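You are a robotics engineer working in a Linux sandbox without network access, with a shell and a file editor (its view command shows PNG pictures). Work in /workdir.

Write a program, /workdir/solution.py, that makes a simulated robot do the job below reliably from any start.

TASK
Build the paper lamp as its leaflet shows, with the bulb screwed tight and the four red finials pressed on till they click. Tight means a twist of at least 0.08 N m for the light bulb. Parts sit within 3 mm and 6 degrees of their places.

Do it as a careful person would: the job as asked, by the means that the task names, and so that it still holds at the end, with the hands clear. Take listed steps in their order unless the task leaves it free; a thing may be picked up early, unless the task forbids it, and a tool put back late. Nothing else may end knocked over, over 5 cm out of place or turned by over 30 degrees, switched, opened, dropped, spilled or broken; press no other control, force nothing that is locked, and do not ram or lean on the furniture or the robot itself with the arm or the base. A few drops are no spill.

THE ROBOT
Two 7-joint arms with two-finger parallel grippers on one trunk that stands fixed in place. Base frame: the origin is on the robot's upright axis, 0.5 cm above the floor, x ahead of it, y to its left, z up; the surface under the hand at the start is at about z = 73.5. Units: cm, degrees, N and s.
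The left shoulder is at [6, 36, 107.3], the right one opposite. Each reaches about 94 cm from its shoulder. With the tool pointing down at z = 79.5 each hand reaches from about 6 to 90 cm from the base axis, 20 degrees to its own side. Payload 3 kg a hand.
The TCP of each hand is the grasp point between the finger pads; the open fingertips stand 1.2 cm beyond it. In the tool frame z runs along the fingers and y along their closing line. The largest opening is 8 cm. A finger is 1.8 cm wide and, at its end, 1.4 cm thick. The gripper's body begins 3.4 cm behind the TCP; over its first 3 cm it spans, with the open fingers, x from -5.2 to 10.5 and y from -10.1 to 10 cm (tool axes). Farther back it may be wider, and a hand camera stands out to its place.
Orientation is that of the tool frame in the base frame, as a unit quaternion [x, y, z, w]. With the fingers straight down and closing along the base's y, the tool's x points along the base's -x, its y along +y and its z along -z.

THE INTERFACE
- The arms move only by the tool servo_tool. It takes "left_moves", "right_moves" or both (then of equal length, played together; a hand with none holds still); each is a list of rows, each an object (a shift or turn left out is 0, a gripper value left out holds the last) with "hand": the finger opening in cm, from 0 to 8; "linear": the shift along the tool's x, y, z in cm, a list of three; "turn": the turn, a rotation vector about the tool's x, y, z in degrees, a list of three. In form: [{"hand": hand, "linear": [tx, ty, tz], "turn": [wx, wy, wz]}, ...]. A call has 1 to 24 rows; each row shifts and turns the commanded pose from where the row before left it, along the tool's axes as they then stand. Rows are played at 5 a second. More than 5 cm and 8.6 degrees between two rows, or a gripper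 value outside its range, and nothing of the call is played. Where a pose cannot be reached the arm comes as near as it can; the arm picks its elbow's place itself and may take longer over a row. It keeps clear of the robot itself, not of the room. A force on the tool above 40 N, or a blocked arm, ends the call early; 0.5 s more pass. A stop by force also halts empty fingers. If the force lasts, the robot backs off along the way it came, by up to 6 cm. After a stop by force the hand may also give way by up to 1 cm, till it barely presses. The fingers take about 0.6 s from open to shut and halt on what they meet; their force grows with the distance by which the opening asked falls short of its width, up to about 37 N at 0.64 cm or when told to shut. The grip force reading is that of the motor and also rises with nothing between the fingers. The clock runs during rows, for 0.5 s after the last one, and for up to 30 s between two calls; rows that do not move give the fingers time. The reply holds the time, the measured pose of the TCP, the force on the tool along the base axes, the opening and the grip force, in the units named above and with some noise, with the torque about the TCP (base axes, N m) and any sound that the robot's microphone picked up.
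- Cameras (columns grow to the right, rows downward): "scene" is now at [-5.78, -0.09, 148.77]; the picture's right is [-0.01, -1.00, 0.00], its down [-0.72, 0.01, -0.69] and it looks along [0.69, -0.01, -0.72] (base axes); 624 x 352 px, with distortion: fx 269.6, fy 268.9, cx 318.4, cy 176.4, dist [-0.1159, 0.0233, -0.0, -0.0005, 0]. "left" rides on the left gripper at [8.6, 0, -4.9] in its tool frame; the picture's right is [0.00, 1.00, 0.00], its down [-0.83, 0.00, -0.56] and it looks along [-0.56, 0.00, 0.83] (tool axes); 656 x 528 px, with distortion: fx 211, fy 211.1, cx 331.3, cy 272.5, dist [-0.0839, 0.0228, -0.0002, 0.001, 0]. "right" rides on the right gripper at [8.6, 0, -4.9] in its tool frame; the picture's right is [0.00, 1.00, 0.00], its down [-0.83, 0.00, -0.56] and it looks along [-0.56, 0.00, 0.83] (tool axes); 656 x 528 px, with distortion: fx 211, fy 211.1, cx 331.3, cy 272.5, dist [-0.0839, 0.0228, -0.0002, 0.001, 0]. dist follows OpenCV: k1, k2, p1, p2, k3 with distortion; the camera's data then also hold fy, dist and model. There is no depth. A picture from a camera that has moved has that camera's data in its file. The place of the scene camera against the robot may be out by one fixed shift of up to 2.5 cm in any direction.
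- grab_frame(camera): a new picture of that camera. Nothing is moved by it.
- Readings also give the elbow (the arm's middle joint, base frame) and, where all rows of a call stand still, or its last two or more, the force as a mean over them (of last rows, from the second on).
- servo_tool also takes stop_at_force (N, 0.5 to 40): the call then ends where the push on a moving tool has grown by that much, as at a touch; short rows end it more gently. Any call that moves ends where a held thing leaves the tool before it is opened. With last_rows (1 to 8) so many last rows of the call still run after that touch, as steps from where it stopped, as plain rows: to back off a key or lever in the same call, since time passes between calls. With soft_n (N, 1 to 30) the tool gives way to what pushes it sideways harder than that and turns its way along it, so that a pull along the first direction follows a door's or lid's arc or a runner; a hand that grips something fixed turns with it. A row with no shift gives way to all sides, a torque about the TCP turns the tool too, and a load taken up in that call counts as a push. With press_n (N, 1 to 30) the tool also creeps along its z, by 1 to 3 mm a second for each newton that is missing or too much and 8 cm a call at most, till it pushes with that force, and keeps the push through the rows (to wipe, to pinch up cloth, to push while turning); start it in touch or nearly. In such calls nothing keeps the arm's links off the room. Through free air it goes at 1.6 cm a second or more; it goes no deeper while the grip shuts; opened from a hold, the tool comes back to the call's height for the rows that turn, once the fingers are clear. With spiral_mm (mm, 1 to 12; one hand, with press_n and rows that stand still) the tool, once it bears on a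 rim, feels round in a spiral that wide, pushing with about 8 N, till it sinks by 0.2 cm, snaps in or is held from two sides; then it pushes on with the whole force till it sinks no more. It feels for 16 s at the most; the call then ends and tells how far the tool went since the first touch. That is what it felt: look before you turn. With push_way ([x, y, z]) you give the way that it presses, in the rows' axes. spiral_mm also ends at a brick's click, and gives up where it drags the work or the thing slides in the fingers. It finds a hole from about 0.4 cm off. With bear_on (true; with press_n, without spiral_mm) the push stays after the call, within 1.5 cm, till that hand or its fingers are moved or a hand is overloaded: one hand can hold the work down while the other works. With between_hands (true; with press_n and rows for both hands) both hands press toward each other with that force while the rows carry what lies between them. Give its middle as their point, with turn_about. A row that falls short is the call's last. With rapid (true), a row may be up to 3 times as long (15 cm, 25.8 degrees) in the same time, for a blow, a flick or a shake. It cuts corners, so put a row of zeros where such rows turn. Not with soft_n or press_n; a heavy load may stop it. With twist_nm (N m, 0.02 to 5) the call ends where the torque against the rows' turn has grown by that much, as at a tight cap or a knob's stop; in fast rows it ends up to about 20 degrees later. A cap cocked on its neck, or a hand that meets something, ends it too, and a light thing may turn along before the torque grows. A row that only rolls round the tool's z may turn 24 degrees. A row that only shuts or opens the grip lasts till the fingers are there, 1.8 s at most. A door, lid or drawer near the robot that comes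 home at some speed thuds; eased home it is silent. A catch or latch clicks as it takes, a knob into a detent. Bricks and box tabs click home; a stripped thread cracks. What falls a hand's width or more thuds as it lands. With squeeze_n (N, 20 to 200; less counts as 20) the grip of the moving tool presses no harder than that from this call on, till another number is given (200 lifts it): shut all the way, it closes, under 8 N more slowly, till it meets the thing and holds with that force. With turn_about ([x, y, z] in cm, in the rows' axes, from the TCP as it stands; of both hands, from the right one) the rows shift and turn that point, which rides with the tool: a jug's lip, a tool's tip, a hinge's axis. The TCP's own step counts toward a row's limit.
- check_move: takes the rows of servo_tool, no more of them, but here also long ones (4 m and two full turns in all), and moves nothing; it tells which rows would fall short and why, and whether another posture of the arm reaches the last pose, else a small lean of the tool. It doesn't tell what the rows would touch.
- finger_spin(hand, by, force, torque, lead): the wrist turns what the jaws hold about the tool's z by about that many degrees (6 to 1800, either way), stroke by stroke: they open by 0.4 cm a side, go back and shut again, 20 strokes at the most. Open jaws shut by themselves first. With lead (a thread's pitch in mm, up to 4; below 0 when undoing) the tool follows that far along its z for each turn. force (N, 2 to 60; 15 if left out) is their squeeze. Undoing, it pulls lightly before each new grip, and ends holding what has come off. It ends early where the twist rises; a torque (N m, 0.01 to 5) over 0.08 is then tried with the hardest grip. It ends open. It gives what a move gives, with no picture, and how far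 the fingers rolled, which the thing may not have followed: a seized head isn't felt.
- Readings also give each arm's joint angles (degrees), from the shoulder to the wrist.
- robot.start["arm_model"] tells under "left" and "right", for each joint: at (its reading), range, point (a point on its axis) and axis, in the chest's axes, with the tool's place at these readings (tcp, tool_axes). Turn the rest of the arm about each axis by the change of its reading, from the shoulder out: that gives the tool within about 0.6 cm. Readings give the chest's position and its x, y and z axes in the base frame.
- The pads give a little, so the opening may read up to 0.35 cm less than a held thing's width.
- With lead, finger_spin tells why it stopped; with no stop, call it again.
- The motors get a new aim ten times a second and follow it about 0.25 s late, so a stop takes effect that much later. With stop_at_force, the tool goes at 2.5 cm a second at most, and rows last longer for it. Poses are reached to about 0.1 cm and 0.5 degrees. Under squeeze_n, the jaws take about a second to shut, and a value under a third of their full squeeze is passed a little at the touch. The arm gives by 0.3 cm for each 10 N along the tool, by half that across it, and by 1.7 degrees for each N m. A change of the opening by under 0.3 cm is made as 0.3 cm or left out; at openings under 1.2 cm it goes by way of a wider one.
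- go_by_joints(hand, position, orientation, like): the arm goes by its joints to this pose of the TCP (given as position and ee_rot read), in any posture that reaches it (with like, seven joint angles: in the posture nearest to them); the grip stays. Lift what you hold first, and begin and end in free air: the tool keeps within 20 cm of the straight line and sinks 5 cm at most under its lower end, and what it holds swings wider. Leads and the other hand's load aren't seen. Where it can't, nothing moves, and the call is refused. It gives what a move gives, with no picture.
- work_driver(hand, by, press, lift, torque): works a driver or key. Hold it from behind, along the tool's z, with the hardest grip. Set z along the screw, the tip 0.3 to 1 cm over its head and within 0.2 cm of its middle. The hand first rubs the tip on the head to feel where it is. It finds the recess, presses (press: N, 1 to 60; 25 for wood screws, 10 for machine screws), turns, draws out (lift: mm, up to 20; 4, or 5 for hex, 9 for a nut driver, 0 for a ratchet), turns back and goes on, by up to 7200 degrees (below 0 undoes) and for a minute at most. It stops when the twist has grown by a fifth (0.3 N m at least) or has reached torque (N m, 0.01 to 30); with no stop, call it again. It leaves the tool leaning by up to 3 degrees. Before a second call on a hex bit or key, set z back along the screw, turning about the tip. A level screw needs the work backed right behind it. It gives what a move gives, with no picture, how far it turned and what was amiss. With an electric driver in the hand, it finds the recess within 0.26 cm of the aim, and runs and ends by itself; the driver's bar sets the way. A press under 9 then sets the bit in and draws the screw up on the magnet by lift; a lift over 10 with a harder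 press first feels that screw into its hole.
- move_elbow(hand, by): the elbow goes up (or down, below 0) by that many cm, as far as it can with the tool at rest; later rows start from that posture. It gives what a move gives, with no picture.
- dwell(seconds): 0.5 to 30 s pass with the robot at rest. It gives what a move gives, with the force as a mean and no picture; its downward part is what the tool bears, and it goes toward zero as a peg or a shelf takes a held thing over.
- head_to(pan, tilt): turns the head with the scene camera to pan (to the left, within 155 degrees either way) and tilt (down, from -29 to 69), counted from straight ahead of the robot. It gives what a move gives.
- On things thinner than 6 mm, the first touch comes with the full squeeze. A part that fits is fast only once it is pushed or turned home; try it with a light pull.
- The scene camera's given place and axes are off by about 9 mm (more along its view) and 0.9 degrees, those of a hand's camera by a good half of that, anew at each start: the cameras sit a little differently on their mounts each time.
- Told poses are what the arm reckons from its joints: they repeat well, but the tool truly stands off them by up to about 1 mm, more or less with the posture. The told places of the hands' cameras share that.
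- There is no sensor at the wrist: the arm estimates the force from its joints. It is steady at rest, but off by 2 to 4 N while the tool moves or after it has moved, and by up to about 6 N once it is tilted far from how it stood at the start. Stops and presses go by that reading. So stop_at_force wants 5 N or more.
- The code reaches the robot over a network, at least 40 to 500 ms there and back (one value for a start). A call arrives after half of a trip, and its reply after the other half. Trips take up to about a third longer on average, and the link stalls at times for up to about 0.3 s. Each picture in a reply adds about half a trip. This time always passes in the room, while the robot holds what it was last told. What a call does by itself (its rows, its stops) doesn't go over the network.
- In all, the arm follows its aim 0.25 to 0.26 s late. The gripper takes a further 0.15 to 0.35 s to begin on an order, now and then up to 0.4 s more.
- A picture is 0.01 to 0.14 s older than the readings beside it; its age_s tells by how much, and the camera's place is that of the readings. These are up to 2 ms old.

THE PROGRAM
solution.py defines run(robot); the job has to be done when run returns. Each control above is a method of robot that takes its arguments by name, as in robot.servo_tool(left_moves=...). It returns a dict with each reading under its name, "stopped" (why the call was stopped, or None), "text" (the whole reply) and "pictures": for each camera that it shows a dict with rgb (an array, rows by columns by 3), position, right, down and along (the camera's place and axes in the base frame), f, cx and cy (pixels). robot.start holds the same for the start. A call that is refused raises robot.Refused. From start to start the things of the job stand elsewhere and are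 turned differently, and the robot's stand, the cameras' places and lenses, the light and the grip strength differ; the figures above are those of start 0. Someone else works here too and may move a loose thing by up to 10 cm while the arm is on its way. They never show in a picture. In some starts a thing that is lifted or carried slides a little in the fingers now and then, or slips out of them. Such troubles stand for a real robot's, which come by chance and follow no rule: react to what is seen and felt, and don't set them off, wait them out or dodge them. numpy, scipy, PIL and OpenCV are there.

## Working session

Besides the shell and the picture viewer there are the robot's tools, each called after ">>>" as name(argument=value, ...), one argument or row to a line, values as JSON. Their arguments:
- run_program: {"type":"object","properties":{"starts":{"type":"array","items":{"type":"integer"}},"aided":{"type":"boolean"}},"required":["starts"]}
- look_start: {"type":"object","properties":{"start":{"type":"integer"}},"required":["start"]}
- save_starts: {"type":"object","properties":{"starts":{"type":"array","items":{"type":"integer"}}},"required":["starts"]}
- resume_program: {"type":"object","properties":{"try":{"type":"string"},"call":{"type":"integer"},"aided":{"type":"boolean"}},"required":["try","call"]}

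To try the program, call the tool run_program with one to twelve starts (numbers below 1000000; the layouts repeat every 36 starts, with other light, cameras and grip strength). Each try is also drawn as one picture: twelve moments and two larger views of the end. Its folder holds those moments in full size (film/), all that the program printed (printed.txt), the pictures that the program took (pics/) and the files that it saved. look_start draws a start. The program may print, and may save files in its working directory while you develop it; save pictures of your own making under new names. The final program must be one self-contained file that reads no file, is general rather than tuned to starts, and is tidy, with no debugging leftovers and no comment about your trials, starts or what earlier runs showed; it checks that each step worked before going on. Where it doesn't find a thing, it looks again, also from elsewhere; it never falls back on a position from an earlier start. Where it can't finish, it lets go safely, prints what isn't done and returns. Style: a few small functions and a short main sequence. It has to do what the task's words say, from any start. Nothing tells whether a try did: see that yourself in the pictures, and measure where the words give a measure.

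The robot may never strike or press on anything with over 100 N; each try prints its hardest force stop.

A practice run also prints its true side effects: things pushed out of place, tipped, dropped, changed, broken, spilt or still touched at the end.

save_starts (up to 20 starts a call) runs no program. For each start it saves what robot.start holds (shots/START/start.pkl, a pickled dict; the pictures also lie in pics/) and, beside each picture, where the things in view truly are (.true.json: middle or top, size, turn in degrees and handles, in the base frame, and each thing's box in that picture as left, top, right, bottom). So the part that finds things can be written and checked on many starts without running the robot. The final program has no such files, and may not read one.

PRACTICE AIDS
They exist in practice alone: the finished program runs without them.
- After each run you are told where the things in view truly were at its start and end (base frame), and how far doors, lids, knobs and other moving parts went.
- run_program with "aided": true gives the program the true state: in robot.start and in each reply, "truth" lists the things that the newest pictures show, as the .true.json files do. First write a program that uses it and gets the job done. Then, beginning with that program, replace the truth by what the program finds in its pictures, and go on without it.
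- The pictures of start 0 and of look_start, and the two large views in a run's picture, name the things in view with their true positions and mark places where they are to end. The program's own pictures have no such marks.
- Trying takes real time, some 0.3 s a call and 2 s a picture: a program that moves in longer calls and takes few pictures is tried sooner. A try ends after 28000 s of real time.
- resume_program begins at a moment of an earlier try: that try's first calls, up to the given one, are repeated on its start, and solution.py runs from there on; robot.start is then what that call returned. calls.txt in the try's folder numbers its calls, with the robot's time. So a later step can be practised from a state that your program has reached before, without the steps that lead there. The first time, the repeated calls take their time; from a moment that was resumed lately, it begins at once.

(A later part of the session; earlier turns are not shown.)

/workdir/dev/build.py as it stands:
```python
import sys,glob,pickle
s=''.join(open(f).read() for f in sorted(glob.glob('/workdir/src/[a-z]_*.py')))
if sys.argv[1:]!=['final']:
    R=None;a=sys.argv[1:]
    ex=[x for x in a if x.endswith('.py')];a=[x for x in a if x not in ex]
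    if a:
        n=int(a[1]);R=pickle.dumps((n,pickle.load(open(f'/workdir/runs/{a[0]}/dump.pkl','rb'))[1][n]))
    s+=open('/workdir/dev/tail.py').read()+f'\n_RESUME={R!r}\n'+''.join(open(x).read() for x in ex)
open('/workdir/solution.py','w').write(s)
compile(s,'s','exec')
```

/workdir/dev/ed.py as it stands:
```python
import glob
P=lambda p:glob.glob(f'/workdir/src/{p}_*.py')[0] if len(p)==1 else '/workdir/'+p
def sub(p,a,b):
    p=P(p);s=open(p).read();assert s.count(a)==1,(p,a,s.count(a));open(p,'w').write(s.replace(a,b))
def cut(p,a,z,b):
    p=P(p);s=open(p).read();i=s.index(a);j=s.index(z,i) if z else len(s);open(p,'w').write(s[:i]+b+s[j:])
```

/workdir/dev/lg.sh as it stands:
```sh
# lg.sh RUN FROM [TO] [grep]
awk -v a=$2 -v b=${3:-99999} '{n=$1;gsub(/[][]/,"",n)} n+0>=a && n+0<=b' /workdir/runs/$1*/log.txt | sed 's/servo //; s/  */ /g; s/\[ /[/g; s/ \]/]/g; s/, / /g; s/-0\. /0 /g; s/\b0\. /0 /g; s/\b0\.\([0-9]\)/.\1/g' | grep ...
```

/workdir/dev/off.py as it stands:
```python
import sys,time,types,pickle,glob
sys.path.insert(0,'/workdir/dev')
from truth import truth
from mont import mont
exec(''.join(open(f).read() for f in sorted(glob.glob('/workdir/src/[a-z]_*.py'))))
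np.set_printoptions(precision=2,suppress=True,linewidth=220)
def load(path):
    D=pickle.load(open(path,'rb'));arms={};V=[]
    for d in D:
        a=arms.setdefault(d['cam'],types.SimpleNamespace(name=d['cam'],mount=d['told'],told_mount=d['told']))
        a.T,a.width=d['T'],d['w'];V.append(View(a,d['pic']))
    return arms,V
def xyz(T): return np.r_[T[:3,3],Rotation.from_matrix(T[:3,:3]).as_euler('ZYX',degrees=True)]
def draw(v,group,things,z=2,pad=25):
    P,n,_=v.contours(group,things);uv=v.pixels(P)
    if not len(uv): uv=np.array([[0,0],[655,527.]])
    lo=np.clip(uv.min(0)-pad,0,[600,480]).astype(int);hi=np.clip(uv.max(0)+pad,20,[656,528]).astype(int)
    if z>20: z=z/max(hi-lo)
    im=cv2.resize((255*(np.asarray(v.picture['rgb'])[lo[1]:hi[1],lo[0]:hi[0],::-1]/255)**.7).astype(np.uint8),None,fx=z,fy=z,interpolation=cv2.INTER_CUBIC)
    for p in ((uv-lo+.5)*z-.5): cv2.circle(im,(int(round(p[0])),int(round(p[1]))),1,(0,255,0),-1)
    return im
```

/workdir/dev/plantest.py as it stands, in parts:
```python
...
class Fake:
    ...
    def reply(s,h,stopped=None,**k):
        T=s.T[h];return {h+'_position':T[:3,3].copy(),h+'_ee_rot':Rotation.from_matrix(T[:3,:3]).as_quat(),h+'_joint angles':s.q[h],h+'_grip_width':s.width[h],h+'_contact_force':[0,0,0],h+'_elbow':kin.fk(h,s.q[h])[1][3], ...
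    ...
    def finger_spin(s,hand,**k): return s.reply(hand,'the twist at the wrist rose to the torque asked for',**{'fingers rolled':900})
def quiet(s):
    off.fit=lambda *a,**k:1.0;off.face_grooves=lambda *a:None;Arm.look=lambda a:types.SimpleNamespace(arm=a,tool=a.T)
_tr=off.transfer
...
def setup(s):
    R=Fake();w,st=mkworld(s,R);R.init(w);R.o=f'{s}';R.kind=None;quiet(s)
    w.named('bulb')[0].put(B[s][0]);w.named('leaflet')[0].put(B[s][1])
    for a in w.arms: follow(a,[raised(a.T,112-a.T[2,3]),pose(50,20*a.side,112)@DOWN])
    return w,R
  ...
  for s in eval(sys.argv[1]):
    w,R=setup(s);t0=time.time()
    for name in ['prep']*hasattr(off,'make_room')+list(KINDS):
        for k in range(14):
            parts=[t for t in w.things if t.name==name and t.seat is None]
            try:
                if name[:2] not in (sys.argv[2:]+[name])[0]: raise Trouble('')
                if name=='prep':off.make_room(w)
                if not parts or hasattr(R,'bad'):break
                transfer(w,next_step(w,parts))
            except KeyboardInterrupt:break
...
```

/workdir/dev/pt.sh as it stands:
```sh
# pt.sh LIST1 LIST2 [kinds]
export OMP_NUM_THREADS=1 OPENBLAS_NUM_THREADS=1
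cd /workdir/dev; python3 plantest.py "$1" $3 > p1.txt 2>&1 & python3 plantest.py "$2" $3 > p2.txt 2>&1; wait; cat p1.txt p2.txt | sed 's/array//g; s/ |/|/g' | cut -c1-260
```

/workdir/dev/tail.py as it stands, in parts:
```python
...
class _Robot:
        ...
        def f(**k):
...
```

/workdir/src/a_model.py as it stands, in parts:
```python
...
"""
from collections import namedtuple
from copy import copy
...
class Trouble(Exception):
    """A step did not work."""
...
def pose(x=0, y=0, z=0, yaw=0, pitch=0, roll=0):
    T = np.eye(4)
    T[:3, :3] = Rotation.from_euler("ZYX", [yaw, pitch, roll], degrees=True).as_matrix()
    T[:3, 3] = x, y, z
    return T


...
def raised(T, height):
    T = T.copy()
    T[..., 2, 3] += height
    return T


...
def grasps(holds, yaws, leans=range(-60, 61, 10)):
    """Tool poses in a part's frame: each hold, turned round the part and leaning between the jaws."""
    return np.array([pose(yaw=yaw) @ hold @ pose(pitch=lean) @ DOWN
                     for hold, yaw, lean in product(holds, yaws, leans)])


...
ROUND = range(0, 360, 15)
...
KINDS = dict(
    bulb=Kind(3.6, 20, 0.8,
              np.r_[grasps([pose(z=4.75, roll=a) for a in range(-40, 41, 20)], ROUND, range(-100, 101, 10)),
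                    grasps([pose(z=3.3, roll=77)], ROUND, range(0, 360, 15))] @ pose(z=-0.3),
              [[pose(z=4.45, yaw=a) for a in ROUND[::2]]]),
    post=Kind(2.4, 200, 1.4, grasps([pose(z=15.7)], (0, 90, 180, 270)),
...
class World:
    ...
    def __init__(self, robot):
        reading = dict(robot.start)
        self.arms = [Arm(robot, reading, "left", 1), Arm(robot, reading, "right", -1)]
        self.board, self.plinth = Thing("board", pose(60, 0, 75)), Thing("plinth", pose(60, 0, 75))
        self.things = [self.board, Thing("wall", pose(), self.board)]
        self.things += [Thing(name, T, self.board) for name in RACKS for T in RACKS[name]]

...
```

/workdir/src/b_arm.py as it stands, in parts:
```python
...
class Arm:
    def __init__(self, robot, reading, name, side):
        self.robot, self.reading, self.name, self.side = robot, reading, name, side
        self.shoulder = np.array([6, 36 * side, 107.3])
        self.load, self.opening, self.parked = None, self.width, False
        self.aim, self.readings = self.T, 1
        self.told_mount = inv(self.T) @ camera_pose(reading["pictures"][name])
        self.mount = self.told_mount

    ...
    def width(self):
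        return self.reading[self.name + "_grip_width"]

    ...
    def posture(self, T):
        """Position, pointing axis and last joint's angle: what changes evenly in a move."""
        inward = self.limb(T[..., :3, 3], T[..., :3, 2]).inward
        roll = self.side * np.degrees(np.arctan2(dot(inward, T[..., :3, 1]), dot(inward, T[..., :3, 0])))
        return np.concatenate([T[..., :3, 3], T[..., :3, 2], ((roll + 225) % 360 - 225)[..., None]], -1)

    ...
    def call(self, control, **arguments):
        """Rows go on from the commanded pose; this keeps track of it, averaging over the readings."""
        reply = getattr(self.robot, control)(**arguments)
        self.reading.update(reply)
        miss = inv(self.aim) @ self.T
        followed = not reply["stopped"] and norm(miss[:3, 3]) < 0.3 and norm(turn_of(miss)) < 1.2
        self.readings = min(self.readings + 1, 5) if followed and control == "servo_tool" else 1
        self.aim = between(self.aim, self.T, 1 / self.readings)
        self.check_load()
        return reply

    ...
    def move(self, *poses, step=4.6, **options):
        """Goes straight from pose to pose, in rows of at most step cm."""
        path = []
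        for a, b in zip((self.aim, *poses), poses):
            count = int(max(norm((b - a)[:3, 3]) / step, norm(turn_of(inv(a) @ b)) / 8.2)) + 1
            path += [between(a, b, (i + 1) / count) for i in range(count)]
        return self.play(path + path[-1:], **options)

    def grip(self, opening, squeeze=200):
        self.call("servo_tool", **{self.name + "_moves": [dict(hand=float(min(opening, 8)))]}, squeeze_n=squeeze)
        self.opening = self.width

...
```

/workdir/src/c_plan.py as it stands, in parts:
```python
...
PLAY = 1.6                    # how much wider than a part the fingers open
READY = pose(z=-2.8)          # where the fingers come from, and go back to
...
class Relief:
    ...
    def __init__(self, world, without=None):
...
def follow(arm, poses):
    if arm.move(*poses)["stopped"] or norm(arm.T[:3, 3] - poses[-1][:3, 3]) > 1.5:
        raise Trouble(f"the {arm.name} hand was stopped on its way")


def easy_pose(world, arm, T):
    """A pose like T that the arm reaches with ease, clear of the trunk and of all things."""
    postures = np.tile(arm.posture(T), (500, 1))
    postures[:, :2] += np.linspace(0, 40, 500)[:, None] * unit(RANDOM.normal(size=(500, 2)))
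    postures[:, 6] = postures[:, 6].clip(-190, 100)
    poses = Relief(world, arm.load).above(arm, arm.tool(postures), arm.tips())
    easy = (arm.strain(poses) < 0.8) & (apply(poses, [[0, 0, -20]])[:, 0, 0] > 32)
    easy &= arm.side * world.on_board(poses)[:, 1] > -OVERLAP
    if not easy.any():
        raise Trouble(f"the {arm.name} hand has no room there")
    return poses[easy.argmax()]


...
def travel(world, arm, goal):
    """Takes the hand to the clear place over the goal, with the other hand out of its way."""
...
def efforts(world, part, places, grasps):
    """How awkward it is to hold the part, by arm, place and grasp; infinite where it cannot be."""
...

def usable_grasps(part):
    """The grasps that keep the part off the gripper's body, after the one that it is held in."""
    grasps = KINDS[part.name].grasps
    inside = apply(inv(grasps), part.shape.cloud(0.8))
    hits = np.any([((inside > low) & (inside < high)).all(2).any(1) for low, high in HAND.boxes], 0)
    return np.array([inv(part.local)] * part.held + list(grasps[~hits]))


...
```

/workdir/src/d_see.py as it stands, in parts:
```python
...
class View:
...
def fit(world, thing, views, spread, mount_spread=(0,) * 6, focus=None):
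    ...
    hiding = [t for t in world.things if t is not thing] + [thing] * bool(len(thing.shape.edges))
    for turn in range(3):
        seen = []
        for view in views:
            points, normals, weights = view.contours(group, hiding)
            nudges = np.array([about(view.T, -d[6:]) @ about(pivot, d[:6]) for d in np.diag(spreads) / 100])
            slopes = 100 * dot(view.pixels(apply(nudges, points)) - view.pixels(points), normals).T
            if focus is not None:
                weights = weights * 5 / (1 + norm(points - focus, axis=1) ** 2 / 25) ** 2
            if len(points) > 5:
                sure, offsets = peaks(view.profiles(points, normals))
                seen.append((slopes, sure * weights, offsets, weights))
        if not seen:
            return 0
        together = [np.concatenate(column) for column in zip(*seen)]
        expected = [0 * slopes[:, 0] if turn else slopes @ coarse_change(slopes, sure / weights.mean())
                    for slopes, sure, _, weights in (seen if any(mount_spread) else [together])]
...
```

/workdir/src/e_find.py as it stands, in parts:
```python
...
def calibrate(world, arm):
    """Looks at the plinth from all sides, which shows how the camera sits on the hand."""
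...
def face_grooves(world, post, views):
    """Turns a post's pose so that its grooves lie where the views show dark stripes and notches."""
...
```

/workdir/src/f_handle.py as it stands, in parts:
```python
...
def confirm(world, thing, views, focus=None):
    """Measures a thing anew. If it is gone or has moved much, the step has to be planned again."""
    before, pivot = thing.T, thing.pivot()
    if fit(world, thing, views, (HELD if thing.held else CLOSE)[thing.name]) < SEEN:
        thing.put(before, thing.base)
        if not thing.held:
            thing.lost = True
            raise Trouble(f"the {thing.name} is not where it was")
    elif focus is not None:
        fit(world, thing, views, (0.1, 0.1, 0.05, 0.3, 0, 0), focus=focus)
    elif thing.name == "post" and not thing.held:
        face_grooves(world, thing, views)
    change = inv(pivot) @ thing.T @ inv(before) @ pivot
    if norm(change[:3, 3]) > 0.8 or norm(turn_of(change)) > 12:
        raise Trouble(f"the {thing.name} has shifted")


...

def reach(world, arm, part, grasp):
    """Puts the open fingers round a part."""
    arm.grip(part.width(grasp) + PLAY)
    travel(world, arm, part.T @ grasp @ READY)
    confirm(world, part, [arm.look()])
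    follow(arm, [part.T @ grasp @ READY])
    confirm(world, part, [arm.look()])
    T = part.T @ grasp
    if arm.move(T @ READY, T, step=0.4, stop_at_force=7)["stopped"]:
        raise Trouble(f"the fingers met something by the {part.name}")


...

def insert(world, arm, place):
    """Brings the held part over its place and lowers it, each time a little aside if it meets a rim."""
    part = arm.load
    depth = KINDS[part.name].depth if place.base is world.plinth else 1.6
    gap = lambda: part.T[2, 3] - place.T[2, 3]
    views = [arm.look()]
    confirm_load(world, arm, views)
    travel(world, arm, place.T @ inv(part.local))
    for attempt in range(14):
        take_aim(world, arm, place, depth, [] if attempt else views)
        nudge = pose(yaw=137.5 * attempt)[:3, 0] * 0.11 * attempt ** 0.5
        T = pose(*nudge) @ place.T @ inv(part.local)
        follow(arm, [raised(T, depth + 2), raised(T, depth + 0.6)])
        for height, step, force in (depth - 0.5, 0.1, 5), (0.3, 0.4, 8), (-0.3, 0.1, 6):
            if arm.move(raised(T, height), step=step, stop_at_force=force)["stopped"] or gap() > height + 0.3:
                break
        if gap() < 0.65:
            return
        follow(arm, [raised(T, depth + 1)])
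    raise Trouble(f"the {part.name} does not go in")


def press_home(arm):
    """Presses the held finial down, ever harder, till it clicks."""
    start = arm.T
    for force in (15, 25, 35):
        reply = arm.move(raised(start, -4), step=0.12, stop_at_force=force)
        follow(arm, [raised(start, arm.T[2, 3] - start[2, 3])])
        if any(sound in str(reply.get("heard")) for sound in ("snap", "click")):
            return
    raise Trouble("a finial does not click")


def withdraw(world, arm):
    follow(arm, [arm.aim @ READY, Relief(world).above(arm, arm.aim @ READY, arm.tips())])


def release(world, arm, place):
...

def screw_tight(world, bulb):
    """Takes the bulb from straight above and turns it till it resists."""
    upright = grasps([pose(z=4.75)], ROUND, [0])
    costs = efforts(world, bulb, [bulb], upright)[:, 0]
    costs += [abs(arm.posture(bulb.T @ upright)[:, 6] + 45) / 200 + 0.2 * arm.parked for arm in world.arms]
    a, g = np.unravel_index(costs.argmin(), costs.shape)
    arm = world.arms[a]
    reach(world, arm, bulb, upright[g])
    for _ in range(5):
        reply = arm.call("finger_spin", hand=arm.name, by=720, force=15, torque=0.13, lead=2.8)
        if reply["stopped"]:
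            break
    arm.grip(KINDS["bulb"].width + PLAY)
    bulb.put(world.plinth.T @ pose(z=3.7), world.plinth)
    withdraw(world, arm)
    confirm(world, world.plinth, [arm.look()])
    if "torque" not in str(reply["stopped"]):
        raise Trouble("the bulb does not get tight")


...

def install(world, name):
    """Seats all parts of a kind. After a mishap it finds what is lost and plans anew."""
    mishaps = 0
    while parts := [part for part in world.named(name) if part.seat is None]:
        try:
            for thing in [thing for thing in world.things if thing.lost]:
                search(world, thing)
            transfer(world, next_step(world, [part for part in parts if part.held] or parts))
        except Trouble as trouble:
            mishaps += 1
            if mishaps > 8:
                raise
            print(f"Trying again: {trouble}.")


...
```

```bash
cd /workdir/dev && python3 - <<'E'
from ed import *
sub('c','.clip(-190, 100)','.clip(-185, 95)')
sub('dev/plantest.py','''    w,R=setup(s);t0=time.time()
''','''    w,R=setup(s);t0=time.time()
    if 'su' in (sys.argv[2:]+['su'])[0]:
        try:
            keep=w.things;w.things=[t for t in keep if t.name not in('bulb','frame','finial')]
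            for a in w.arms[::-1]:calibrate(w,a)
        except Trouble as e:R.o+=f' FAIL(su:{e})'
        except KeyboardInterrupt:pass
        w.things=keep
''')
E
sh pt.sh "range(0,18)" "range(18,36)" su
```

```text
0|| ey45 j30 d0.6 n4 1s
1|| ey41 j44 d0.4 n4 1s
2|| ey41 j19 d0.2 n2 1s
3|| ey40 j38 d0.7 n5 1s
4|| ey43 j36 d0.4 n1 1s
5|| ey43 j30 d0.6 n3 1s
6|| ey44 j38 d0.7 n5 1s
7|| ey43 j29 d0.6 n4 1s
8|| ey41 j16 d0.3 n2 1s
9|| ey45 j31 d0.5 n5 1s
10|| ey40 j21 d0.4 n3 1s
11|| ey43 j39 d0.3 n3 1s
12|| ey42 j38 d0.6 n6 1s
13|| ey46 j36 d0.5 n2 1s
14|| ey41 j37 d1.3 n5 1s
15|| ey41 j34 d0.5 n3 1s
16|| ey41 j16 d0.3 n2 1s
17|| ey41 j38 d0.7 n4 1s
18|| ey40 j36 d0.5 n4 1s
19|| ey40 j36 d0.6 n4 1s
20|| ey40 j33 d0.7 n6 1s
21|| ey45 j39 d0.7 n6 1s
22|| ey43 j22 d0.0 n0 1s
23|| ey40 j37 d0.3 n1 1s
24|| ey48 j39 d0.7 n6 [ 14. -16.  5.][48. 45. 34.] tcp[-22. 31. 37.] sh46 1s
25|| ey41 j37 d1.4 n5 1s
26|| ey41 j26 d0.0 n0 1s
27|| ey41 j23 d0.4 n4 1s
28|| ey43 j38 d0.4 n1 1s
29|| ey41 j35 d0.6 n1 1s
30|| ey41 j38 d0.7 n4 1s
31|| ey44 j39 d0.7 n6 1s
32|| ey39 j20 d0.4 n2 1s
33|| ey44 j40 d0.7 n6 1s
34|| ey45 j35 d0.6 n4 1s
35|| ey41 j26 d0.5 n2 1s
```

```bash
cd /workdir && python3 dev/build.py
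```

```text
(no output)
```

>>> run_program(
  starts=[2,3,5,7],
  aided=true,
)

```text
start 2: the program ran to its end; ended at 124 s after 70 calls; force stops 0; side effects: an bulb is still touched; picture: runs/025_start2/film.png
truly, at the start (base frame, cm): lamp plinth middle [60.6, -8.9, 76.6], turned -97.0 degrees; grooved post middle [71.9, 23.0, 83.5], turned -97.0 degrees; grooved post middle [71.2, 16.9, 83.5], turned -7.0 degrees; grooved post middle [70.5, 10.7, 83.5], turned -7.0 degrees; grooved post middle [69.8, 4.5, 83.5], turned -97.0 degrees; paper panel middle [60.7, -25.8, 81.4], turned 173.0 degrees; paper panel middle [60.0, -31.3, 81.4], turned 173.0 degrees; paper panel middle [59.4, -36.9, 81.4], turned 173.0 degrees; paper panel middle [58.7, -42.4, 81.4], turned 173.0 degrees; top frame middle [52.9, 25.8, 74.6], turned -2.0 degrees; light bulb middle [40.4, -8.2, 75.4], turned 28.0 degrees; red finial middle [42.9, -19.3, 75.2], turned 94.0 degrees; red finial middle [37.2, -33.2, 75.2], turned -43.0 degrees; red finial middle [48.2, -31.9, 75.2], turned 128.0 degrees; red finial middle [66.9, -38.2, 75.2], turned 73.0 degrees; blue work board middle [56.7, -8.4, 74.3], turned -97.0 degrees
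truly, at the end (base frame, cm): lamp plinth middle [60.6, -8.9, 76.6], turned -97.0 degrees; grooved post middle [71.9, 23.0, 83.5], turned -97.0 degrees; grooved post middle [71.2, 16.9, 83.5], turned -7.0 degrees; grooved post middle [70.5, 10.7, 83.5], turned -7.0 degrees; grooved post middle [69.8, 4.5, 83.5], turned -97.0 degrees; paper panel middle [60.7, -25.8, 81.4], turned 173.0 degrees; paper panel middle [60.0, -31.3, 81.4], turned 173.0 degrees; paper panel middle [59.4, -36.9, 81.4], turned 173.0 degrees; paper panel middle [58.7, -42.4, 81.4], turned 173.0 degrees; top frame middle [52.9, 25.8, 74.6], turned -2.0 degrees; light bulb middle [60.5, -8.9, 85.4], turned 82.0 degrees; red finial middle [42.9, -19.3, 75.2], turned 94.0 degrees; red finial middle [37.2, -33.2, 75.2], turned -43.0 degrees; red finial middle [48.2, -31.9, 75.2], turned 128.0 degrees; red finial middle [66.9, -38.2, 75.2], turned 73.0 degrees; blue work board middle [56.7, -8.4, 74.3], turned -97.0 degrees
bulb@50l54/28 
EXC ValueError('operands could not be broadcast together with shapes (605,97) (605,605) ') ['take_aim:979', 'confirm:932', 'fit:1114', 'fit:747']
END calls 70 clock 124 cpu 15

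start 3: the program ran to its end; ended at 158 s after 80 calls; force stops 0; side effects: an bulb is still touched; picture: runs/025_start3/film.png
truly, at the start (base frame, cm): lamp plinth middle [70.9, 13.0, 76.9], turned -82.0 degrees; grooved post middle [73.7, 46.7, 83.8], turned -82.0 degrees; grooved post middle [74.6, 40.6, 83.8], turned 8.0 degrees; grooved post middle [75.4, 34.5, 83.8], turned 8.0 degrees; grooved post middle [76.3, 28.3, 83.8], turned -82.0 degrees; paper panel middle [75.3, -3.3, 81.7], turned -172.0 degrees; paper panel middle [76.1, -8.8, 81.7], turned -172.0 degrees; paper panel middle [76.9, -14.4, 81.7], turned -172.0 degrees; paper panel middle [77.7, -19.9, 81.7], turned -172.0 degrees; top frame middle [54.6, 42.9, 75.0], turned 55.0 degrees; light bulb middle [55.4, 24.6, 75.8], turned 89.0 degrees; red finial middle [56.9, -27.2, 75.5], turned -41.0 degrees; red finial middle [61.7, -26.6, 75.5], turned -111.0 degrees; red finial middle [53.2, 9.0, 75.5], turned 51.0 degrees; blue work board middle [67.0, 12.4, 74.6], turned -82.0 degrees
truly, at the end (base frame, cm): lamp plinth middle [70.9, 13.0, 76.9], turned -82.0 degrees; grooved post middle [73.7, 46.7, 83.8], turned -82.0 degrees; grooved post middle [74.6, 40.6, 83.8], turned 8.0 degrees; grooved post middle [75.4, 34.5, 83.8], turned 8.0 degrees; grooved post middle [76.3, 28.3, 83.8], turned -82.0 degrees; paper panel middle [75.3, -3.3, 81.7], turned -172.0 degrees; paper panel middle [76.1, -8.8, 81.7], turned -172.0 degrees; paper panel middle [76.9, -14.4, 81.7], turned -172.0 degrees; paper panel middle [77.7, -19.9, 81.7], turned -172.0 degrees; top frame middle [54.6, 42.9, 75.0], turned 55.0 degrees; light bulb middle [58.0, -13.7, 80.2], turned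 -92.0 degrees; red finial middle [56.9, -27.2, 75.5], turned -41.0 degrees; red finial middle [61.7, -26.6, 75.5], turned -111.0 degrees; red finial middle [85.7, -14.0, 75.5], turned -108.0 degrees; red finial middle [53.2, 9.0, 75.5], turned 51.0 degrees; blue work board middle [67.0, 12.4, 74.6], turned -82.0 degrees
bulb@51r5/5* 
EXC ValueError('operands could not be broadcast together with shapes (296,97) (296,296) ') ['take_aim:979', 'confirm:932', 'fit:1114', 'fit:747']
END calls 80 clock 158 cpu 18

start 5: the program ran to its end; ended at 131 s after 69 calls; force stops 0; side effects: an bulb is still touched; picture: runs/025_start5/film.png
truly, at the start (base frame, cm): lamp plinth middle [64.1, 4.8, 77.3], turned -58.0 degrees; grooved post middle [70.4, 39.9, 84.2], turned -80.0 degrees; grooved post middle [71.4, 33.8, 84.2], turned 10.0 degrees; grooved post middle [72.5, 27.7, 84.2], turned 10.0 degrees; grooved post middle [73.5, 21.6, 84.2], turned -80.0 degrees; paper panel middle [73.3, -10.1, 82.1], turned -170.0 degrees; paper panel middle [74.3, -15.6, 82.1], turned -170.0 degrees; paper panel middle [75.2, -21.1, 82.1], turned -170.0 degrees; paper panel middle [76.1, -26.6, 82.1], turned -170.0 degrees; top frame middle [50.8, 34.6, 75.3], turned -170.0 degrees; light bulb middle [62.9, 42.3, 76.1], turned -60.0 degrees; red finial middle [59.9, -18.8, 75.9], turned -141.0 degrees; red finial middle [63.7, -14.5, 75.9], turned 85.0 degrees; red finial middle [56.2, -25.8, 75.9], turned -149.0 degrees; red finial middle [67.6, -31.4, 75.9], turned 1.0 degrees; blue work board middle [64.6, 5.4, 75.0], turned -80.0 degrees
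truly, at the end (base frame, cm): lamp plinth middle [64.1, 4.8, 77.3], turned -58.0 degrees; grooved post middle [70.4, 39.9, 84.2], turned -80.0 degrees; grooved post middle [71.4, 33.8, 84.2], turned 10.0 degrees; grooved post middle [72.5, 27.7, 84.2], turned 10.0 degrees; grooved post middle [73.5, 21.6, 84.2], turned -80.0 degrees; paper panel middle [73.3, -10.1, 82.1], turned -170.0 degrees; paper panel middle [74.3, -15.6, 82.1], turned -170.0 degrees; paper panel middle [75.2, -21.1, 82.1], turned -170.0 degrees; paper panel middle [76.1, -26.6, 82.1], turned -170.0 degrees; top frame middle [50.8, 34.6, 75.3], turned -170.0 degrees; light bulb middle [64.0, 4.8, 86.1], turned -104.0 degrees; red finial middle [59.9, -18.8, 75.9], turned -141.0 degrees; red finial middle [63.7, -14.5, 75.9], turned 85.0 degrees; red finial middle [56.2, -25.8, 75.9], turned -149.0 degrees; red finial middle [67.6, -31.4, 75.9], turned 1.0 degrees; blue work board middle [64.6, 5.4, 75.0], turned -80.0 degrees
bulb@50l29/44 
EXC ValueError('operands could not be broadcast together with shapes (92,97) (92,92) ') ['take_aim:979', 'confirm:932', 'fit:1114', 'fit:747']
END calls 69 clock 131 cpu 15

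start 7: the program ran to its end; ended at 145 s after 75 calls; force stops 0; side effects: an bulb is still touched; picture: runs/025_start7/film.png
truly, at the start (base frame, cm): lamp plinth middle [67.7, 4.1, 78.5], turned 96.0 degrees; grooved post middle [70.5, 40.0, 85.4], turned -81.0 degrees; grooved post middle [71.5, 33.9, 85.4], turned 9.0 degrees; grooved post middle [72.5, 27.7, 85.4], turned 9.0 degrees; grooved post middle [73.5, 21.6, 85.4], turned -81.0 degrees; paper panel middle [73.1, -10.0, 83.3], turned -171.0 degrees; paper panel middle [74.0, -15.6, 83.3], turned -171.0 degrees; paper panel middle [74.9, -21.1, 83.3], turned -171.0 degrees; paper panel middle [75.8, -26.6, 83.3], turned -171.0 degrees; top frame middle [55.6, 39.1, 76.5], turned 42.0 degrees; light bulb middle [53.1, -5.5, 77.3], turned 7.0 degrees; red finial middle [54.3, -16.2, 77.1], turned 138.0 degrees; red finial middle [68.0, -29.6, 77.1], turned -161.0 degrees; red finial middle [53.2, -26.7, 77.1], turned 9.0 degrees; red finial middle [63.1, -18.1, 77.1], turned 74.0 degrees; blue work board middle [64.5, 5.6, 76.2], turned -81.0 degrees
truly, at the end (base frame, cm): lamp plinth middle [67.7, 4.1, 78.5], turned 96.0 degrees; grooved post middle [70.5, 40.0, 85.4], turned -81.0 degrees; grooved post middle [71.5, 33.9, 85.4], turned 9.0 degrees; grooved post middle [72.5, 27.7, 85.4], turned 9.0 degrees; grooved post middle [73.5, 21.6, 85.4], turned -81.0 degrees; paper panel middle [73.1, -10.0, 83.3], turned -171.0 degrees; paper panel middle [74.0, -15.6, 83.3], turned -171.0 degrees; paper panel middle [74.9, -21.1, 83.3], turned -171.0 degrees; paper panel middle [75.8, -26.6, 83.3], turned -171.0 degrees; top frame middle [55.6, 39.1, 76.5], turned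 42.0 degrees; light bulb middle [67.6, 4.2, 87.3], turned 138.0 degrees; red finial middle [54.3, -16.2, 77.1], turned 138.0 degrees; red finial middle [68.0, -29.6, 77.1], turned -161.0 degrees; red finial middle [53.2, -26.7, 77.1], turned 9.0 degrees; red finial middle [63.1, -18.1, 77.1], turned 74.0 degrees; blue work board middle [64.5, 5.6, 76.2], turned -81.0 degrees
bulb@52r17/60 
EXC ValueError('operands could not be broadcast together with shapes (356,97) (356,356) ') ['take_aim:979', 'confirm:932', 'fit:1114', 'fit:747']
END calls 75 clock 145 cpu 15
```

```bash
cd /workdir/dev && python3 - <<'E'
from ed import *
sub('d','norm(points - focus, axis=1) ** 2 / 25) ** 2','norm(points - focus, axis=1, keepdims=True) ** 2 / 25) ** 2')
sub('dev/plantest.py','''def quiet(s):
''','''import os
_fit,_fg=off.fit,off.face_grooves
def quiet(s):
    if os.environ.get('SMOKE'):
        pics=pickle.load(open(f'/workdir/shots/{s}/start.pkl','rb'))['pictures']
        def undo(f):
            def g(w,t,V,*a,**k):
                L,M=t.local,V[0].arm.mount;f(w,t,V,*a,**k);t.local,V[0].arm.mount=L,M;return 1.0
            return g
        off.fit,off.face_grooves=undo(_fit),undo(_fg);Arm.look=lambda a:View(a,pics[a.name]);return
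''')
E
SMOKE=1 sh pt.sh "[2]" "[3]"; cd ..; python3 dev/build.py
```

```text
2|bu l53/28s20|po l0 l10 l0 l0|pa r10 r0 r0 r0|fr l0|fi l0 r10 r0 r20|| ey42 j38 d0.9 n12 37s
3|bu r6s20* r46/30|po l10 l0 l0 l0|pa l10 r20 r10* l0 r10|fr l0|fi l10 r40 r10|| ey40 j50 d0.7 n22 33s
```

>>> run_program(
  starts=[2,7],
  aided=true,
)

```text
start 2: the program ran to its end; ended at 334 s after 161 calls; force stops 0; side effects: none; picture: runs/026_start2/film.png
truly, at the start (base frame, cm): lamp plinth middle [60.6, -8.9, 76.6], turned -97.0 degrees; grooved post middle [71.9, 23.0, 83.5], turned -97.0 degrees; grooved post middle [71.2, 16.9, 83.5], turned -7.0 degrees; grooved post middle [70.5, 10.7, 83.5], turned -7.0 degrees; grooved post middle [69.8, 4.5, 83.5], turned -97.0 degrees; paper panel middle [60.7, -25.8, 81.4], turned 173.0 degrees; paper panel middle [60.0, -31.3, 81.4], turned 173.0 degrees; paper panel middle [59.4, -36.9, 81.4], turned 173.0 degrees; paper panel middle [58.7, -42.4, 81.4], turned 173.0 degrees; top frame middle [52.9, 25.8, 74.6], turned -2.0 degrees; light bulb middle [40.4, -8.2, 75.4], turned 28.0 degrees; red finial middle [42.9, -19.3, 75.2], turned 94.0 degrees; red finial middle [37.2, -33.2, 75.2], turned -43.0 degrees; red finial middle [48.2, -31.9, 75.2], turned 128.0 degrees; red finial middle [66.9, -38.2, 75.2], turned 73.0 degrees; blue work board middle [56.7, -8.4, 74.3], turned -97.0 degrees
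truly, at the end (base frame, cm): lamp plinth middle [60.6, -8.8, 76.6], turned -98.0 degrees; grooved post middle [71.9, 23.0, 83.5], turned -97.0 degrees; grooved post middle [71.2, 16.9, 83.5], turned -7.0 degrees; grooved post middle [70.5, 10.7, 83.5], turned -7.0 degrees; grooved post middle [67.6, -3.5, 85.2], turned 173.0 degrees; paper panel middle [60.7, -25.8, 81.4], turned 173.0 degrees; paper panel middle [60.0, -31.3, 81.4], turned 173.0 degrees; paper panel middle [59.4, -36.9, 81.4], turned 173.0 degrees; paper panel middle [58.7, -42.5, 81.4], turned 173.0 degrees; top frame middle [52.9, 25.8, 74.6], turned -2.0 degrees; light bulb middle [60.6, -8.8, 80.9], turned 84.0 degrees; red finial middle [42.9, -19.3, 75.2], turned 94.0 degrees; red finial middle [37.2, -33.2, 75.2], turned -43.0 degrees; red finial middle [48.2, -31.9, 75.2], turned 128.0 degrees; red finial middle [66.9, -38.2, 75.2], turned 73.0 degrees; blue work board middle [56.7, -8.4, 74.3], turned -97.0 degrees
bulb@49l48/30 post@87l0/0 post@114l10/10 Trying again: the post has shifted.
post@123l10/10 Trying again: the post has shifted.
post@127l10/10 Trying again: the post has shifted.
post@131l10/10 Trying again: the post has shifted.
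post@135l10/10 Trying again: the post has shifted.
post@141l10/10 Trying again: the post has shifted.
post@145l10/10 Trying again: the post has shifted.
post@151l10/10 Trying again: the post has shifted.
post@155l10/10 
EXC Trouble('the post has shifted') ['transfer:1052', 'pick:961', 'reach:954', 'confirm:937']
END calls 161 clock 334 cpu 17

start 7: the program ran to its end; ended at 874 s after 456 calls; force stops 0; side effects: an crown is still touched; an knob is still touched; picture: runs/026_start7/film.png
truly, at the start (base frame, cm): lamp plinth middle [67.7, 4.1, 78.5], turned 96.0 degrees; grooved post middle [70.5, 40.0, 85.4], turned -81.0 degrees; grooved post middle [71.5, 33.9, 85.4], turned 9.0 degrees; grooved post middle [72.5, 27.7, 85.4], turned 9.0 degrees; grooved post middle [73.5, 21.6, 85.4], turned -81.0 degrees; paper panel middle [73.1, -10.0, 83.3], turned -171.0 degrees; paper panel middle [74.0, -15.6, 83.3], turned -171.0 degrees; paper panel middle [74.9, -21.1, 83.3], turned -171.0 degrees; paper panel middle [75.8, -26.6, 83.3], turned -171.0 degrees; top frame middle [55.6, 39.1, 76.5], turned 42.0 degrees; light bulb middle [53.1, -5.5, 77.3], turned 7.0 degrees; red finial middle [54.3, -16.2, 77.1], turned 138.0 degrees; red finial middle [68.0, -29.6, 77.1], turned -161.0 degrees; red finial middle [53.2, -26.7, 77.1], turned 9.0 degrees; red finial middle [63.1, -18.1, 77.1], turned 74.0 degrees; blue work board middle [64.5, 5.6, 76.2], turned -81.0 degrees
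truly, at the end (base frame, cm): lamp plinth middle [67.7, 4.1, 78.5], turned 96.0 degrees; grooved post middle [60.9, 9.7, 87.1], turned -84.0 degrees; grooved post middle [62.1, -2.6, 87.1], turned 5.0 degrees; grooved post middle [73.2, 10.9, 87.1], turned -175.0 degrees; grooved post middle [74.4, -1.5, 87.1], turned 96.0 degrees; paper panel middle [73.8, 4.7, 86.6], turned 96.0 degrees; paper panel middle [68.3, -2.0, 86.6], turned 5.0 degrees; paper panel middle [67.1, 10.3, 86.6], turned -174.0 degrees; paper panel middle [61.5, 3.5, 86.6], turned -85.0 degrees; top frame middle [67.6, 4.1, 94.8], turned 96.0 degrees; red finial middle [73.1, 11.0, 97.0], turned -133.0 degrees; red finial middle [68.0, -29.6, 77.1], turned -161.0 degrees; red finial middle [53.2, -26.7, 77.1], turned 9.0 degrees; red finial middle [74.4, -1.5, 96.8], turned -18.0 degrees; blue work board middle [64.5, 5.6, 76.2], turned -81.0 degrees; paper lamp leaflet middle [95.9, 6.0, 88.2], turned -77.0 degrees
bulb@52r17/60 post@92l10/10 post@123l0/0 post@150l0/0 post@203l0/0 pane@228l20/20 pane@255r2/0 pane@287r20/20 pane@315r2/0 fram@342l0/0 fini@372r10/10 fini@405l0/0 Trying again: a finial does not click.
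fini@437l0/0 Trying again: a finial does not click.
Trying again: no hand can bring a finial to its seat.
Trying again: no hand can bring a finial to its seat.
Trying again: no hand can bring a finial to its seat.
Trying again: no hand can bring a finial to its seat.
Trying again: no hand can bring a finial to its seat.
Trying again: no hand can bring a finial to its seat.

EXC Trouble('no hand can bring a finial to its seat') ['run:1081', 'install:1069', 'next_step:589', 'clearing_step:600']
END calls 456 clock 874 cpu 145
```

```bash
cd /workdir && sh dev/lg.sh 026_start2 114 130; echo; sh dev/lg.sh 026_start7 388 445; cd dev; python3 fv.py 330 026_start2 $(grep -E '^\[(118|119|120|121|122|123|126|127)\].*fit' ../runs/026_start2/log.txt | sed 's/.*fit#\([0-9]*\).*/\1/')
```

```text
[114] fit#66 post 1 .67 [0 .02 -.01 .6 0 0.]
[114] ===== post@114l10/10 [11.49 20.6 .13] -> [10.03 -6.23 1.8] grasp [0 0 15.7 90. 10. 0.]
[115] l t266 1 [67.46 -3.44 96.68] F [2.6 -1.0 -.4] w 4.0 j3 -.1 
[116] l t271 18 [67.87 1.55 98.96] F [3.6 -.9 2.4] w 4.0 j3 -11.3 
[117] l t275 17 [68.16 3.92 97.74] F [1.3 -1.1 .9] w 4.0 j3 -21.4 
[118] l t279 17 [68.64 6.65 96.52] F [1.6 -2.3 .6] w 4.0 j3 -31.1 
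[119] go_by l t280 0 [68.61 6.64 96.51] F [1.8 -2.7 .5] w 4.0 j3 -15.3 
[120] l t284 17 [70.64 11.16 95.0] F [.1 -.9 .5] w 4.0 j3 -24.6 
[121] fit#67 post 1 .73 [-.04 .02 -.01 .49 0 0.]
[122] l t285 2 [70.45 11.24 92.53] F [.8 -1.7 1.3] w 4.0 j3 -23.6 
[123] fit#68 post 1 .71 [.01 -.03 0 .18 0 0.]
[123] ===== post@123l10/10 [11.45 20.59 .13] -> [10.03 -6.23 1.8] grasp [0 0 15.7 90. 10. 0.]
[124] l t286 1 [70.46 11.24 92.55] F [.8 -1.7 1.2] w 4.0 j3 -23.6 
[125] l t288 8 [70.89 10.34 96.46] F [1.3 -.4 .4] w 4.0 j3 -17.9 
[126] l t290 7 [70.97 10.68 95.04] F [2.6 -1.4 1.4] w 4.0 j3 -12.7 
[127] fit#69 post 1 .67 [0 .03 -.01 .34 0 0.]
[127] ===== post@127l10/10 [11.49 20.59 .12] -> [10.03 -6.23 1.8] grasp [0 0 15.7 90. 10. 0.]
[128] l t291 1 [70.97 10.68 95.04] F [2.6 -1.3 1.5] w 4.0 j3 -12.7 
[129] l t293 8 [70.22 9.61 97.66] F [-.4 -2.1 1.3] w 4.0 j3 -18.3 
[130] l t295 7 [70.47 11.18 95.1] F [1.9 -1.6 .6] w 4.0 j3 -25.0 

[388] r t752 7 [62.74 -15.13 87.03] F [.9 -2.8 -2.2] w 2.11 j3 -7.1 
[389] r t754 7 [66.83 -9.4 96.19] F [.8 -.1 -.3] w 2.11 j3 -16.2 
[390] r t756 7 [74.47 -1.41 99.12] F [-.8 -2.3 -1.2] w 2.11 j3 -19.9 
[391] r t758 3 [73.38 1.31 101.21] F [-1.0 -.4 .4] w 2.11 j3 -19.7 
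[393] r t760 4 [75.52 -4.34 101.24] F [.4 -.2 -.8] w 2.11 j3 -19.7 
[395] r t761 3 [74.45 -1.47 101.25] F [1.2 -1.1 -.2] w 2.11 j3 -19.0 
[396] fit#138 finial held 4 .74 [-.07 0 .06 -.01 -.49 .07]
[396] fit#139 plinth 4 .57 [-.05 .01 .03 -.15 0 0.]
[396] fit#140 plinth 4 .70 [-.01 .01 .02 -.05 0 0.]
[397] r t763 3 [74.29 -1.53 98.97] F [1.0 -2.2 -.1] w 2.11 j3 -20.6 
[398] r t766 13 5 [74.36 -1.57 97.94] F [2.6 -1.2 3.1] w 2.11 j3 -20.4 
[399] r t768 2 8 [74.33 -1.56 97.57] F [2.0 -.6 -.8] w 2.11 j3 -20.4 
[400] r t770 8 6 [74.43 -1.5 97.32] F [.6 -1.1 -.9] w 2.11 j3 -20.2 row 8 (right): F as was aske 
[401] r t773 24 15 [74.49 -1.48 97.12] F [1.3 -.5 -1.7] w 2.13 j3 -20.0 row 11 (right): F as was ask {'heard': 'snap'}
[402] r t774 2 [74.41 -1.56 97.22] F [1.6 -.9 -2.9] w 2.13 j3 -19.9 
[403] r t775 1 [74.32 -1.56 97.24] F [1.4 -1.0 -2.1] w 3.72 j3 -20.2 
[404] r t776 3 [73.95 -1.68 100.17] F [.5 .3 -2.2] w 3.72 j3 -20.4 
[405] fit#141 finial 1 .70 [0 .07 0 0 0 0.]
[405] ===== fini@405l0/0 [-13.62 -19.83 -.04] -> [9.48 3.81 19.68] grasp [0 0 1.5 -150. 0 0.]
[406] l t779 1 [55.79 46.64 107.86] F [1.3 -.4 1.4] w 3.67 j3 -23.9 
[407] r t782 12 [71.58 -18.93 104.02] F [2.3 1.3 -1.7] w 3.72 j3 -31.7 
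[408] go_by r t784 0 [71.58 -18.97 103.99] F [1.3 -.7 .3] w 3.72 j3 -14.1 
[409] r t787 11 [69.21 -36.22 107.98] F [.0 .4 .0] w 3.72 j3 -25.1 
[410] l t792 18 [50.92 22.15 108.27] F [.9 -1.0 .3] w 3.67 j3 -12.9 
[411] l t796 17 [46.97 -1.8 104.75] F [1.3 -.7 .6] w 3.67 j3 -3.2 
[412] l t799 14 [54.23 -16.2 80.22] F [.5 1.1 2.0] w 3.67 j3 4.3 
[413] fit#142 finial 1 .67 [.01 -.05 0 0 0 0.]
[414] l t800 2 [54.22 -16.29 80.08] F [.6 .5 1.7] w 3.67 j3 4.3 
[415] fit#143 finial 1 .58 [.02 .01 -.01 0 0 0.]
[416] l t803 9 7 [54.22 -16.25 77.29] F [.8 .4 1.9] w 3.67 j3 4.3 
[417] l t805 1 [54.21 -16.26 77.28] F [.7 .4 1.9] w 2.13 j3 4.3 
[418] l t806 2 [54.22 -16.24 79.33] F [.1 -.1 .0] w 2.13 j3 4.7 
[419] fit#144 finial held 1 .76 [-.13 .07 .08 -.04 -.31 .08]
[420] l t809 8 [54.1 -12.69 96.79] F [.7 .5 .9] w 2.13 j3 7.5 
[421] l t812 14 [73.26 10.91 99.0] F [1.0 -.8 1.6] w 2.13 j3 -.5 
[422] l t814 3 [75.03 8.48 101.19] F [.0 -.4 -.2] w 2.13 j3 .0 
[424] l t816 4 [71.53 13.38 101.15] F [.5 .1 .0] w 2.13 j3 -.2 
[426] l t817 3 [73.29 10.95 101.19] F [-.4 -.2 .6] w 2.13 j3 .4 
[427] fit#145 finial held 4 .73 [-.08 -.01 .09 .01 .42 -.05]
[427] fit#146 plinth 4 .55 [.06 -.03 0 -.17 0 0.]
[427] fit#147 plinth 4 .59 [-.03 0 -.04 .16 0 0.]
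[428] l t819 3 [73.38 11.03 98.85] F [.3 .0 .7] w 2.13 j3 .6 
[429] l t823 13 5 [73.37 11.02 97.83] F [.9 -1.2 3.2] w 2.13 j3 .7 
[430] l t824 2 8 [73.37 11.01 97.44] F [1.0 -.7 1.7] w 2.13 j3 .7 
[431] l t826 8 6 [73.38 11.01 97.08] F [1.2 -.7 6.5] w 2.13 j3 .7 
[432] l t829 24 15 [73.4 10.96 96.71] F [1.5 -.3 2.5] w 2.13 j3 .9 row 12 (left): F as was aske 
[433] l t830 2 [73.41 11.04 96.72] F [1.1 -.2 2.1] w 2.13 j3 .9 
[434] l t834 24 25 [73.41 11.0 96.71] F [1.1 -.8 3.7] w 2.13 j3 1.2 row 15 (left): F as was aske 
[435] l t835 2 [73.27 11.09 96.72] F [2.1 -.7 4.2] w 2.13 j3 1.2 
[436] l t840 24 35 [73.51 10.97 96.73] F [.3 -.6 4.8] w 2.13 j3 1.6 row 21 (left): F as was aske 
[437] l t841 2 [73.36 10.99 96.71] F [.6 -.7 4.7] w 2.11 j3 1.6 
[437] ===== fini@437l0/0 [9.52 3.81 19.21] -> [9.51 3.84 19.64] grasp [.1 .1 1.6 -150. .1 0.]
[438] fit#148 finial held 1 .71 [-.07 .03 -.42 -.04 -.25 .2]
[439] l t844 8 [73.19 11.02 98.55] F [.8 .0 .9] w 2.13 j3 -4.6 
[440] l t846 7 [73.03 11.05 98.67] F [-.5 .4 .2] w 2.11 j3 -13.2 
[441] l t848 3 [75.45 12.81 100.78] F [.0 -.4 .3] w 2.13 j3 -13.3 
[443] l t850 4 [70.6 9.28 100.75] F [.3 -1.0 1.3] w 2.13 j3 -12.6 
[445] l t851 3 [73.03 11.01 100.81] F [.6 -1.7 .7] w 2.13 j3 -12.7 
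```

View /workdir/dev/m.png

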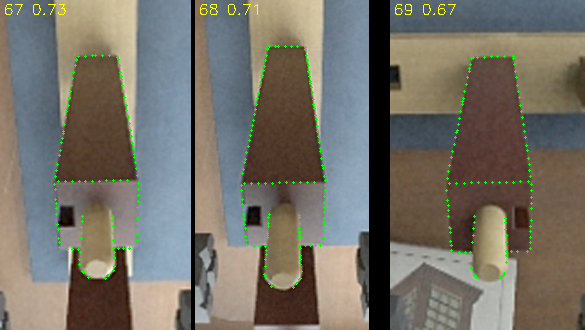

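```bash
cd /workdir/dev && python3 - <<'E'
from ed import *
sub('f','''    elif thing.name == "post" and not thing.held:
        face_grooves(world, thing, views)
''','')
cut('f','def reach(','    travel(world, arm, part.T @ grasp @ READY)','''def reach(world, arm, part, grasp, opening):
    """Brings the fingers to a part, looking at it on the way."""
    arm.grip(opening)
''')
sub('f','''    reach(world, arm, part, grasp)
''','''    reach(world, arm, part, grasp, part.width(grasp) + PLAY)
''')
cut('f','def press_home(','def withdraw(','')
cut('f','def screw_tight(','    for _ in range(5):','''def press_home(world, finial):
    """Presses a finial down with the shut fingers, ever harder, till it has clicked."""
    arm, hold = easiest(world, finial, grasps([pose(z=1.4)], ROUND, [-15, 0, 15]) @ pose(z=-3.2))
    reach(world, arm, finial, hold, 0)
    start = arm.aim
    for force in (15, 25, 34):
        arm.move(raised(start, -4.5), step=0.19, stop_at_force=force)
        follow(arm, [start])
        if world.sounds & {"snap", "click"}:
            return withdraw(world, arm)
    raise Trouble("a finial does not click")


def screw_tight(world, bulb):
    """Takes the bulb from straight above and turns it till it resists."""
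    arm, hold = easiest(world, bulb, grasps([pose(z=4.75)], ROUND, [0]))
    reach(world, arm, bulb, hold, KINDS["bulb"].width + PLAY)
''')
cut('f','    insert(world, arm, place)\n    if place','def install','''    world.sounds.clear()
    insert(world, arm, place)
    release(world, arm, place)
    if place.seat is not None and part.name == "finial":
        press_home(world, part)
    if place.seat is not None and part.name == "bulb":
        screw_tight(world, part)
    part.seat = place.seat


''')
sub('c','def usable_grasps(','''def easiest(world, part, holds):
    """The hand and the hold that come at a standing part with the most ease."""
    costs = efforts(world, part, [part], holds)[:, 0]
    costs += [abs(arm.posture(part.T @ holds)[:, 6] + 45) / 200 + arm.parked for arm in world.arms]
    if np.isinf(costs.min()):
        raise Trouble(f"no hand can get over the {part.name}")
    a, h = np.unravel_index(costs.argmin(), costs.shape)
    return world.arms[a], holds[h]


def usable_grasps(''')
sub('a','''        reading = dict(robot.start)
        self.arms = [Arm(robot, reading, "left", 1), Arm(robot, reading, "right", -1)]
''','''        reading, self.sounds = dict(robot.start), set()
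        self.arms = [Arm(robot, reading, self.sounds, name, side) for name, side in (("left", 1), ("right", -1))]
''')
sub('b','''    def __init__(self, robot, reading, name, side):
        self.robot, self.reading, self.name, self.side = robot, reading, name, side
''','''    def __init__(self, robot, reading, sounds, name, side):
        self.robot, self.reading, self.sounds, self.name, self.side = robot, reading, sounds, name, side
''')
sub('b','''        self.reading.update(reply)
''','''        self.reading.update(reply)
        self.sounds.update(re.findall(r"\\w+", str(reply.get("heard", ""))))
''')
sub('a','from collections import','import re\nfrom collections import')
E
SMOKE=1 sh pt.sh "[2]" "[3]" fi; cd ..; python3 dev/build.py
```

```text
2|fi l0 r10 r0 r20|| ey42 j31 d0.3 n5 19s
3|fi l10 r40 r10|| ey40 j46 d1.1 n6 10s
```

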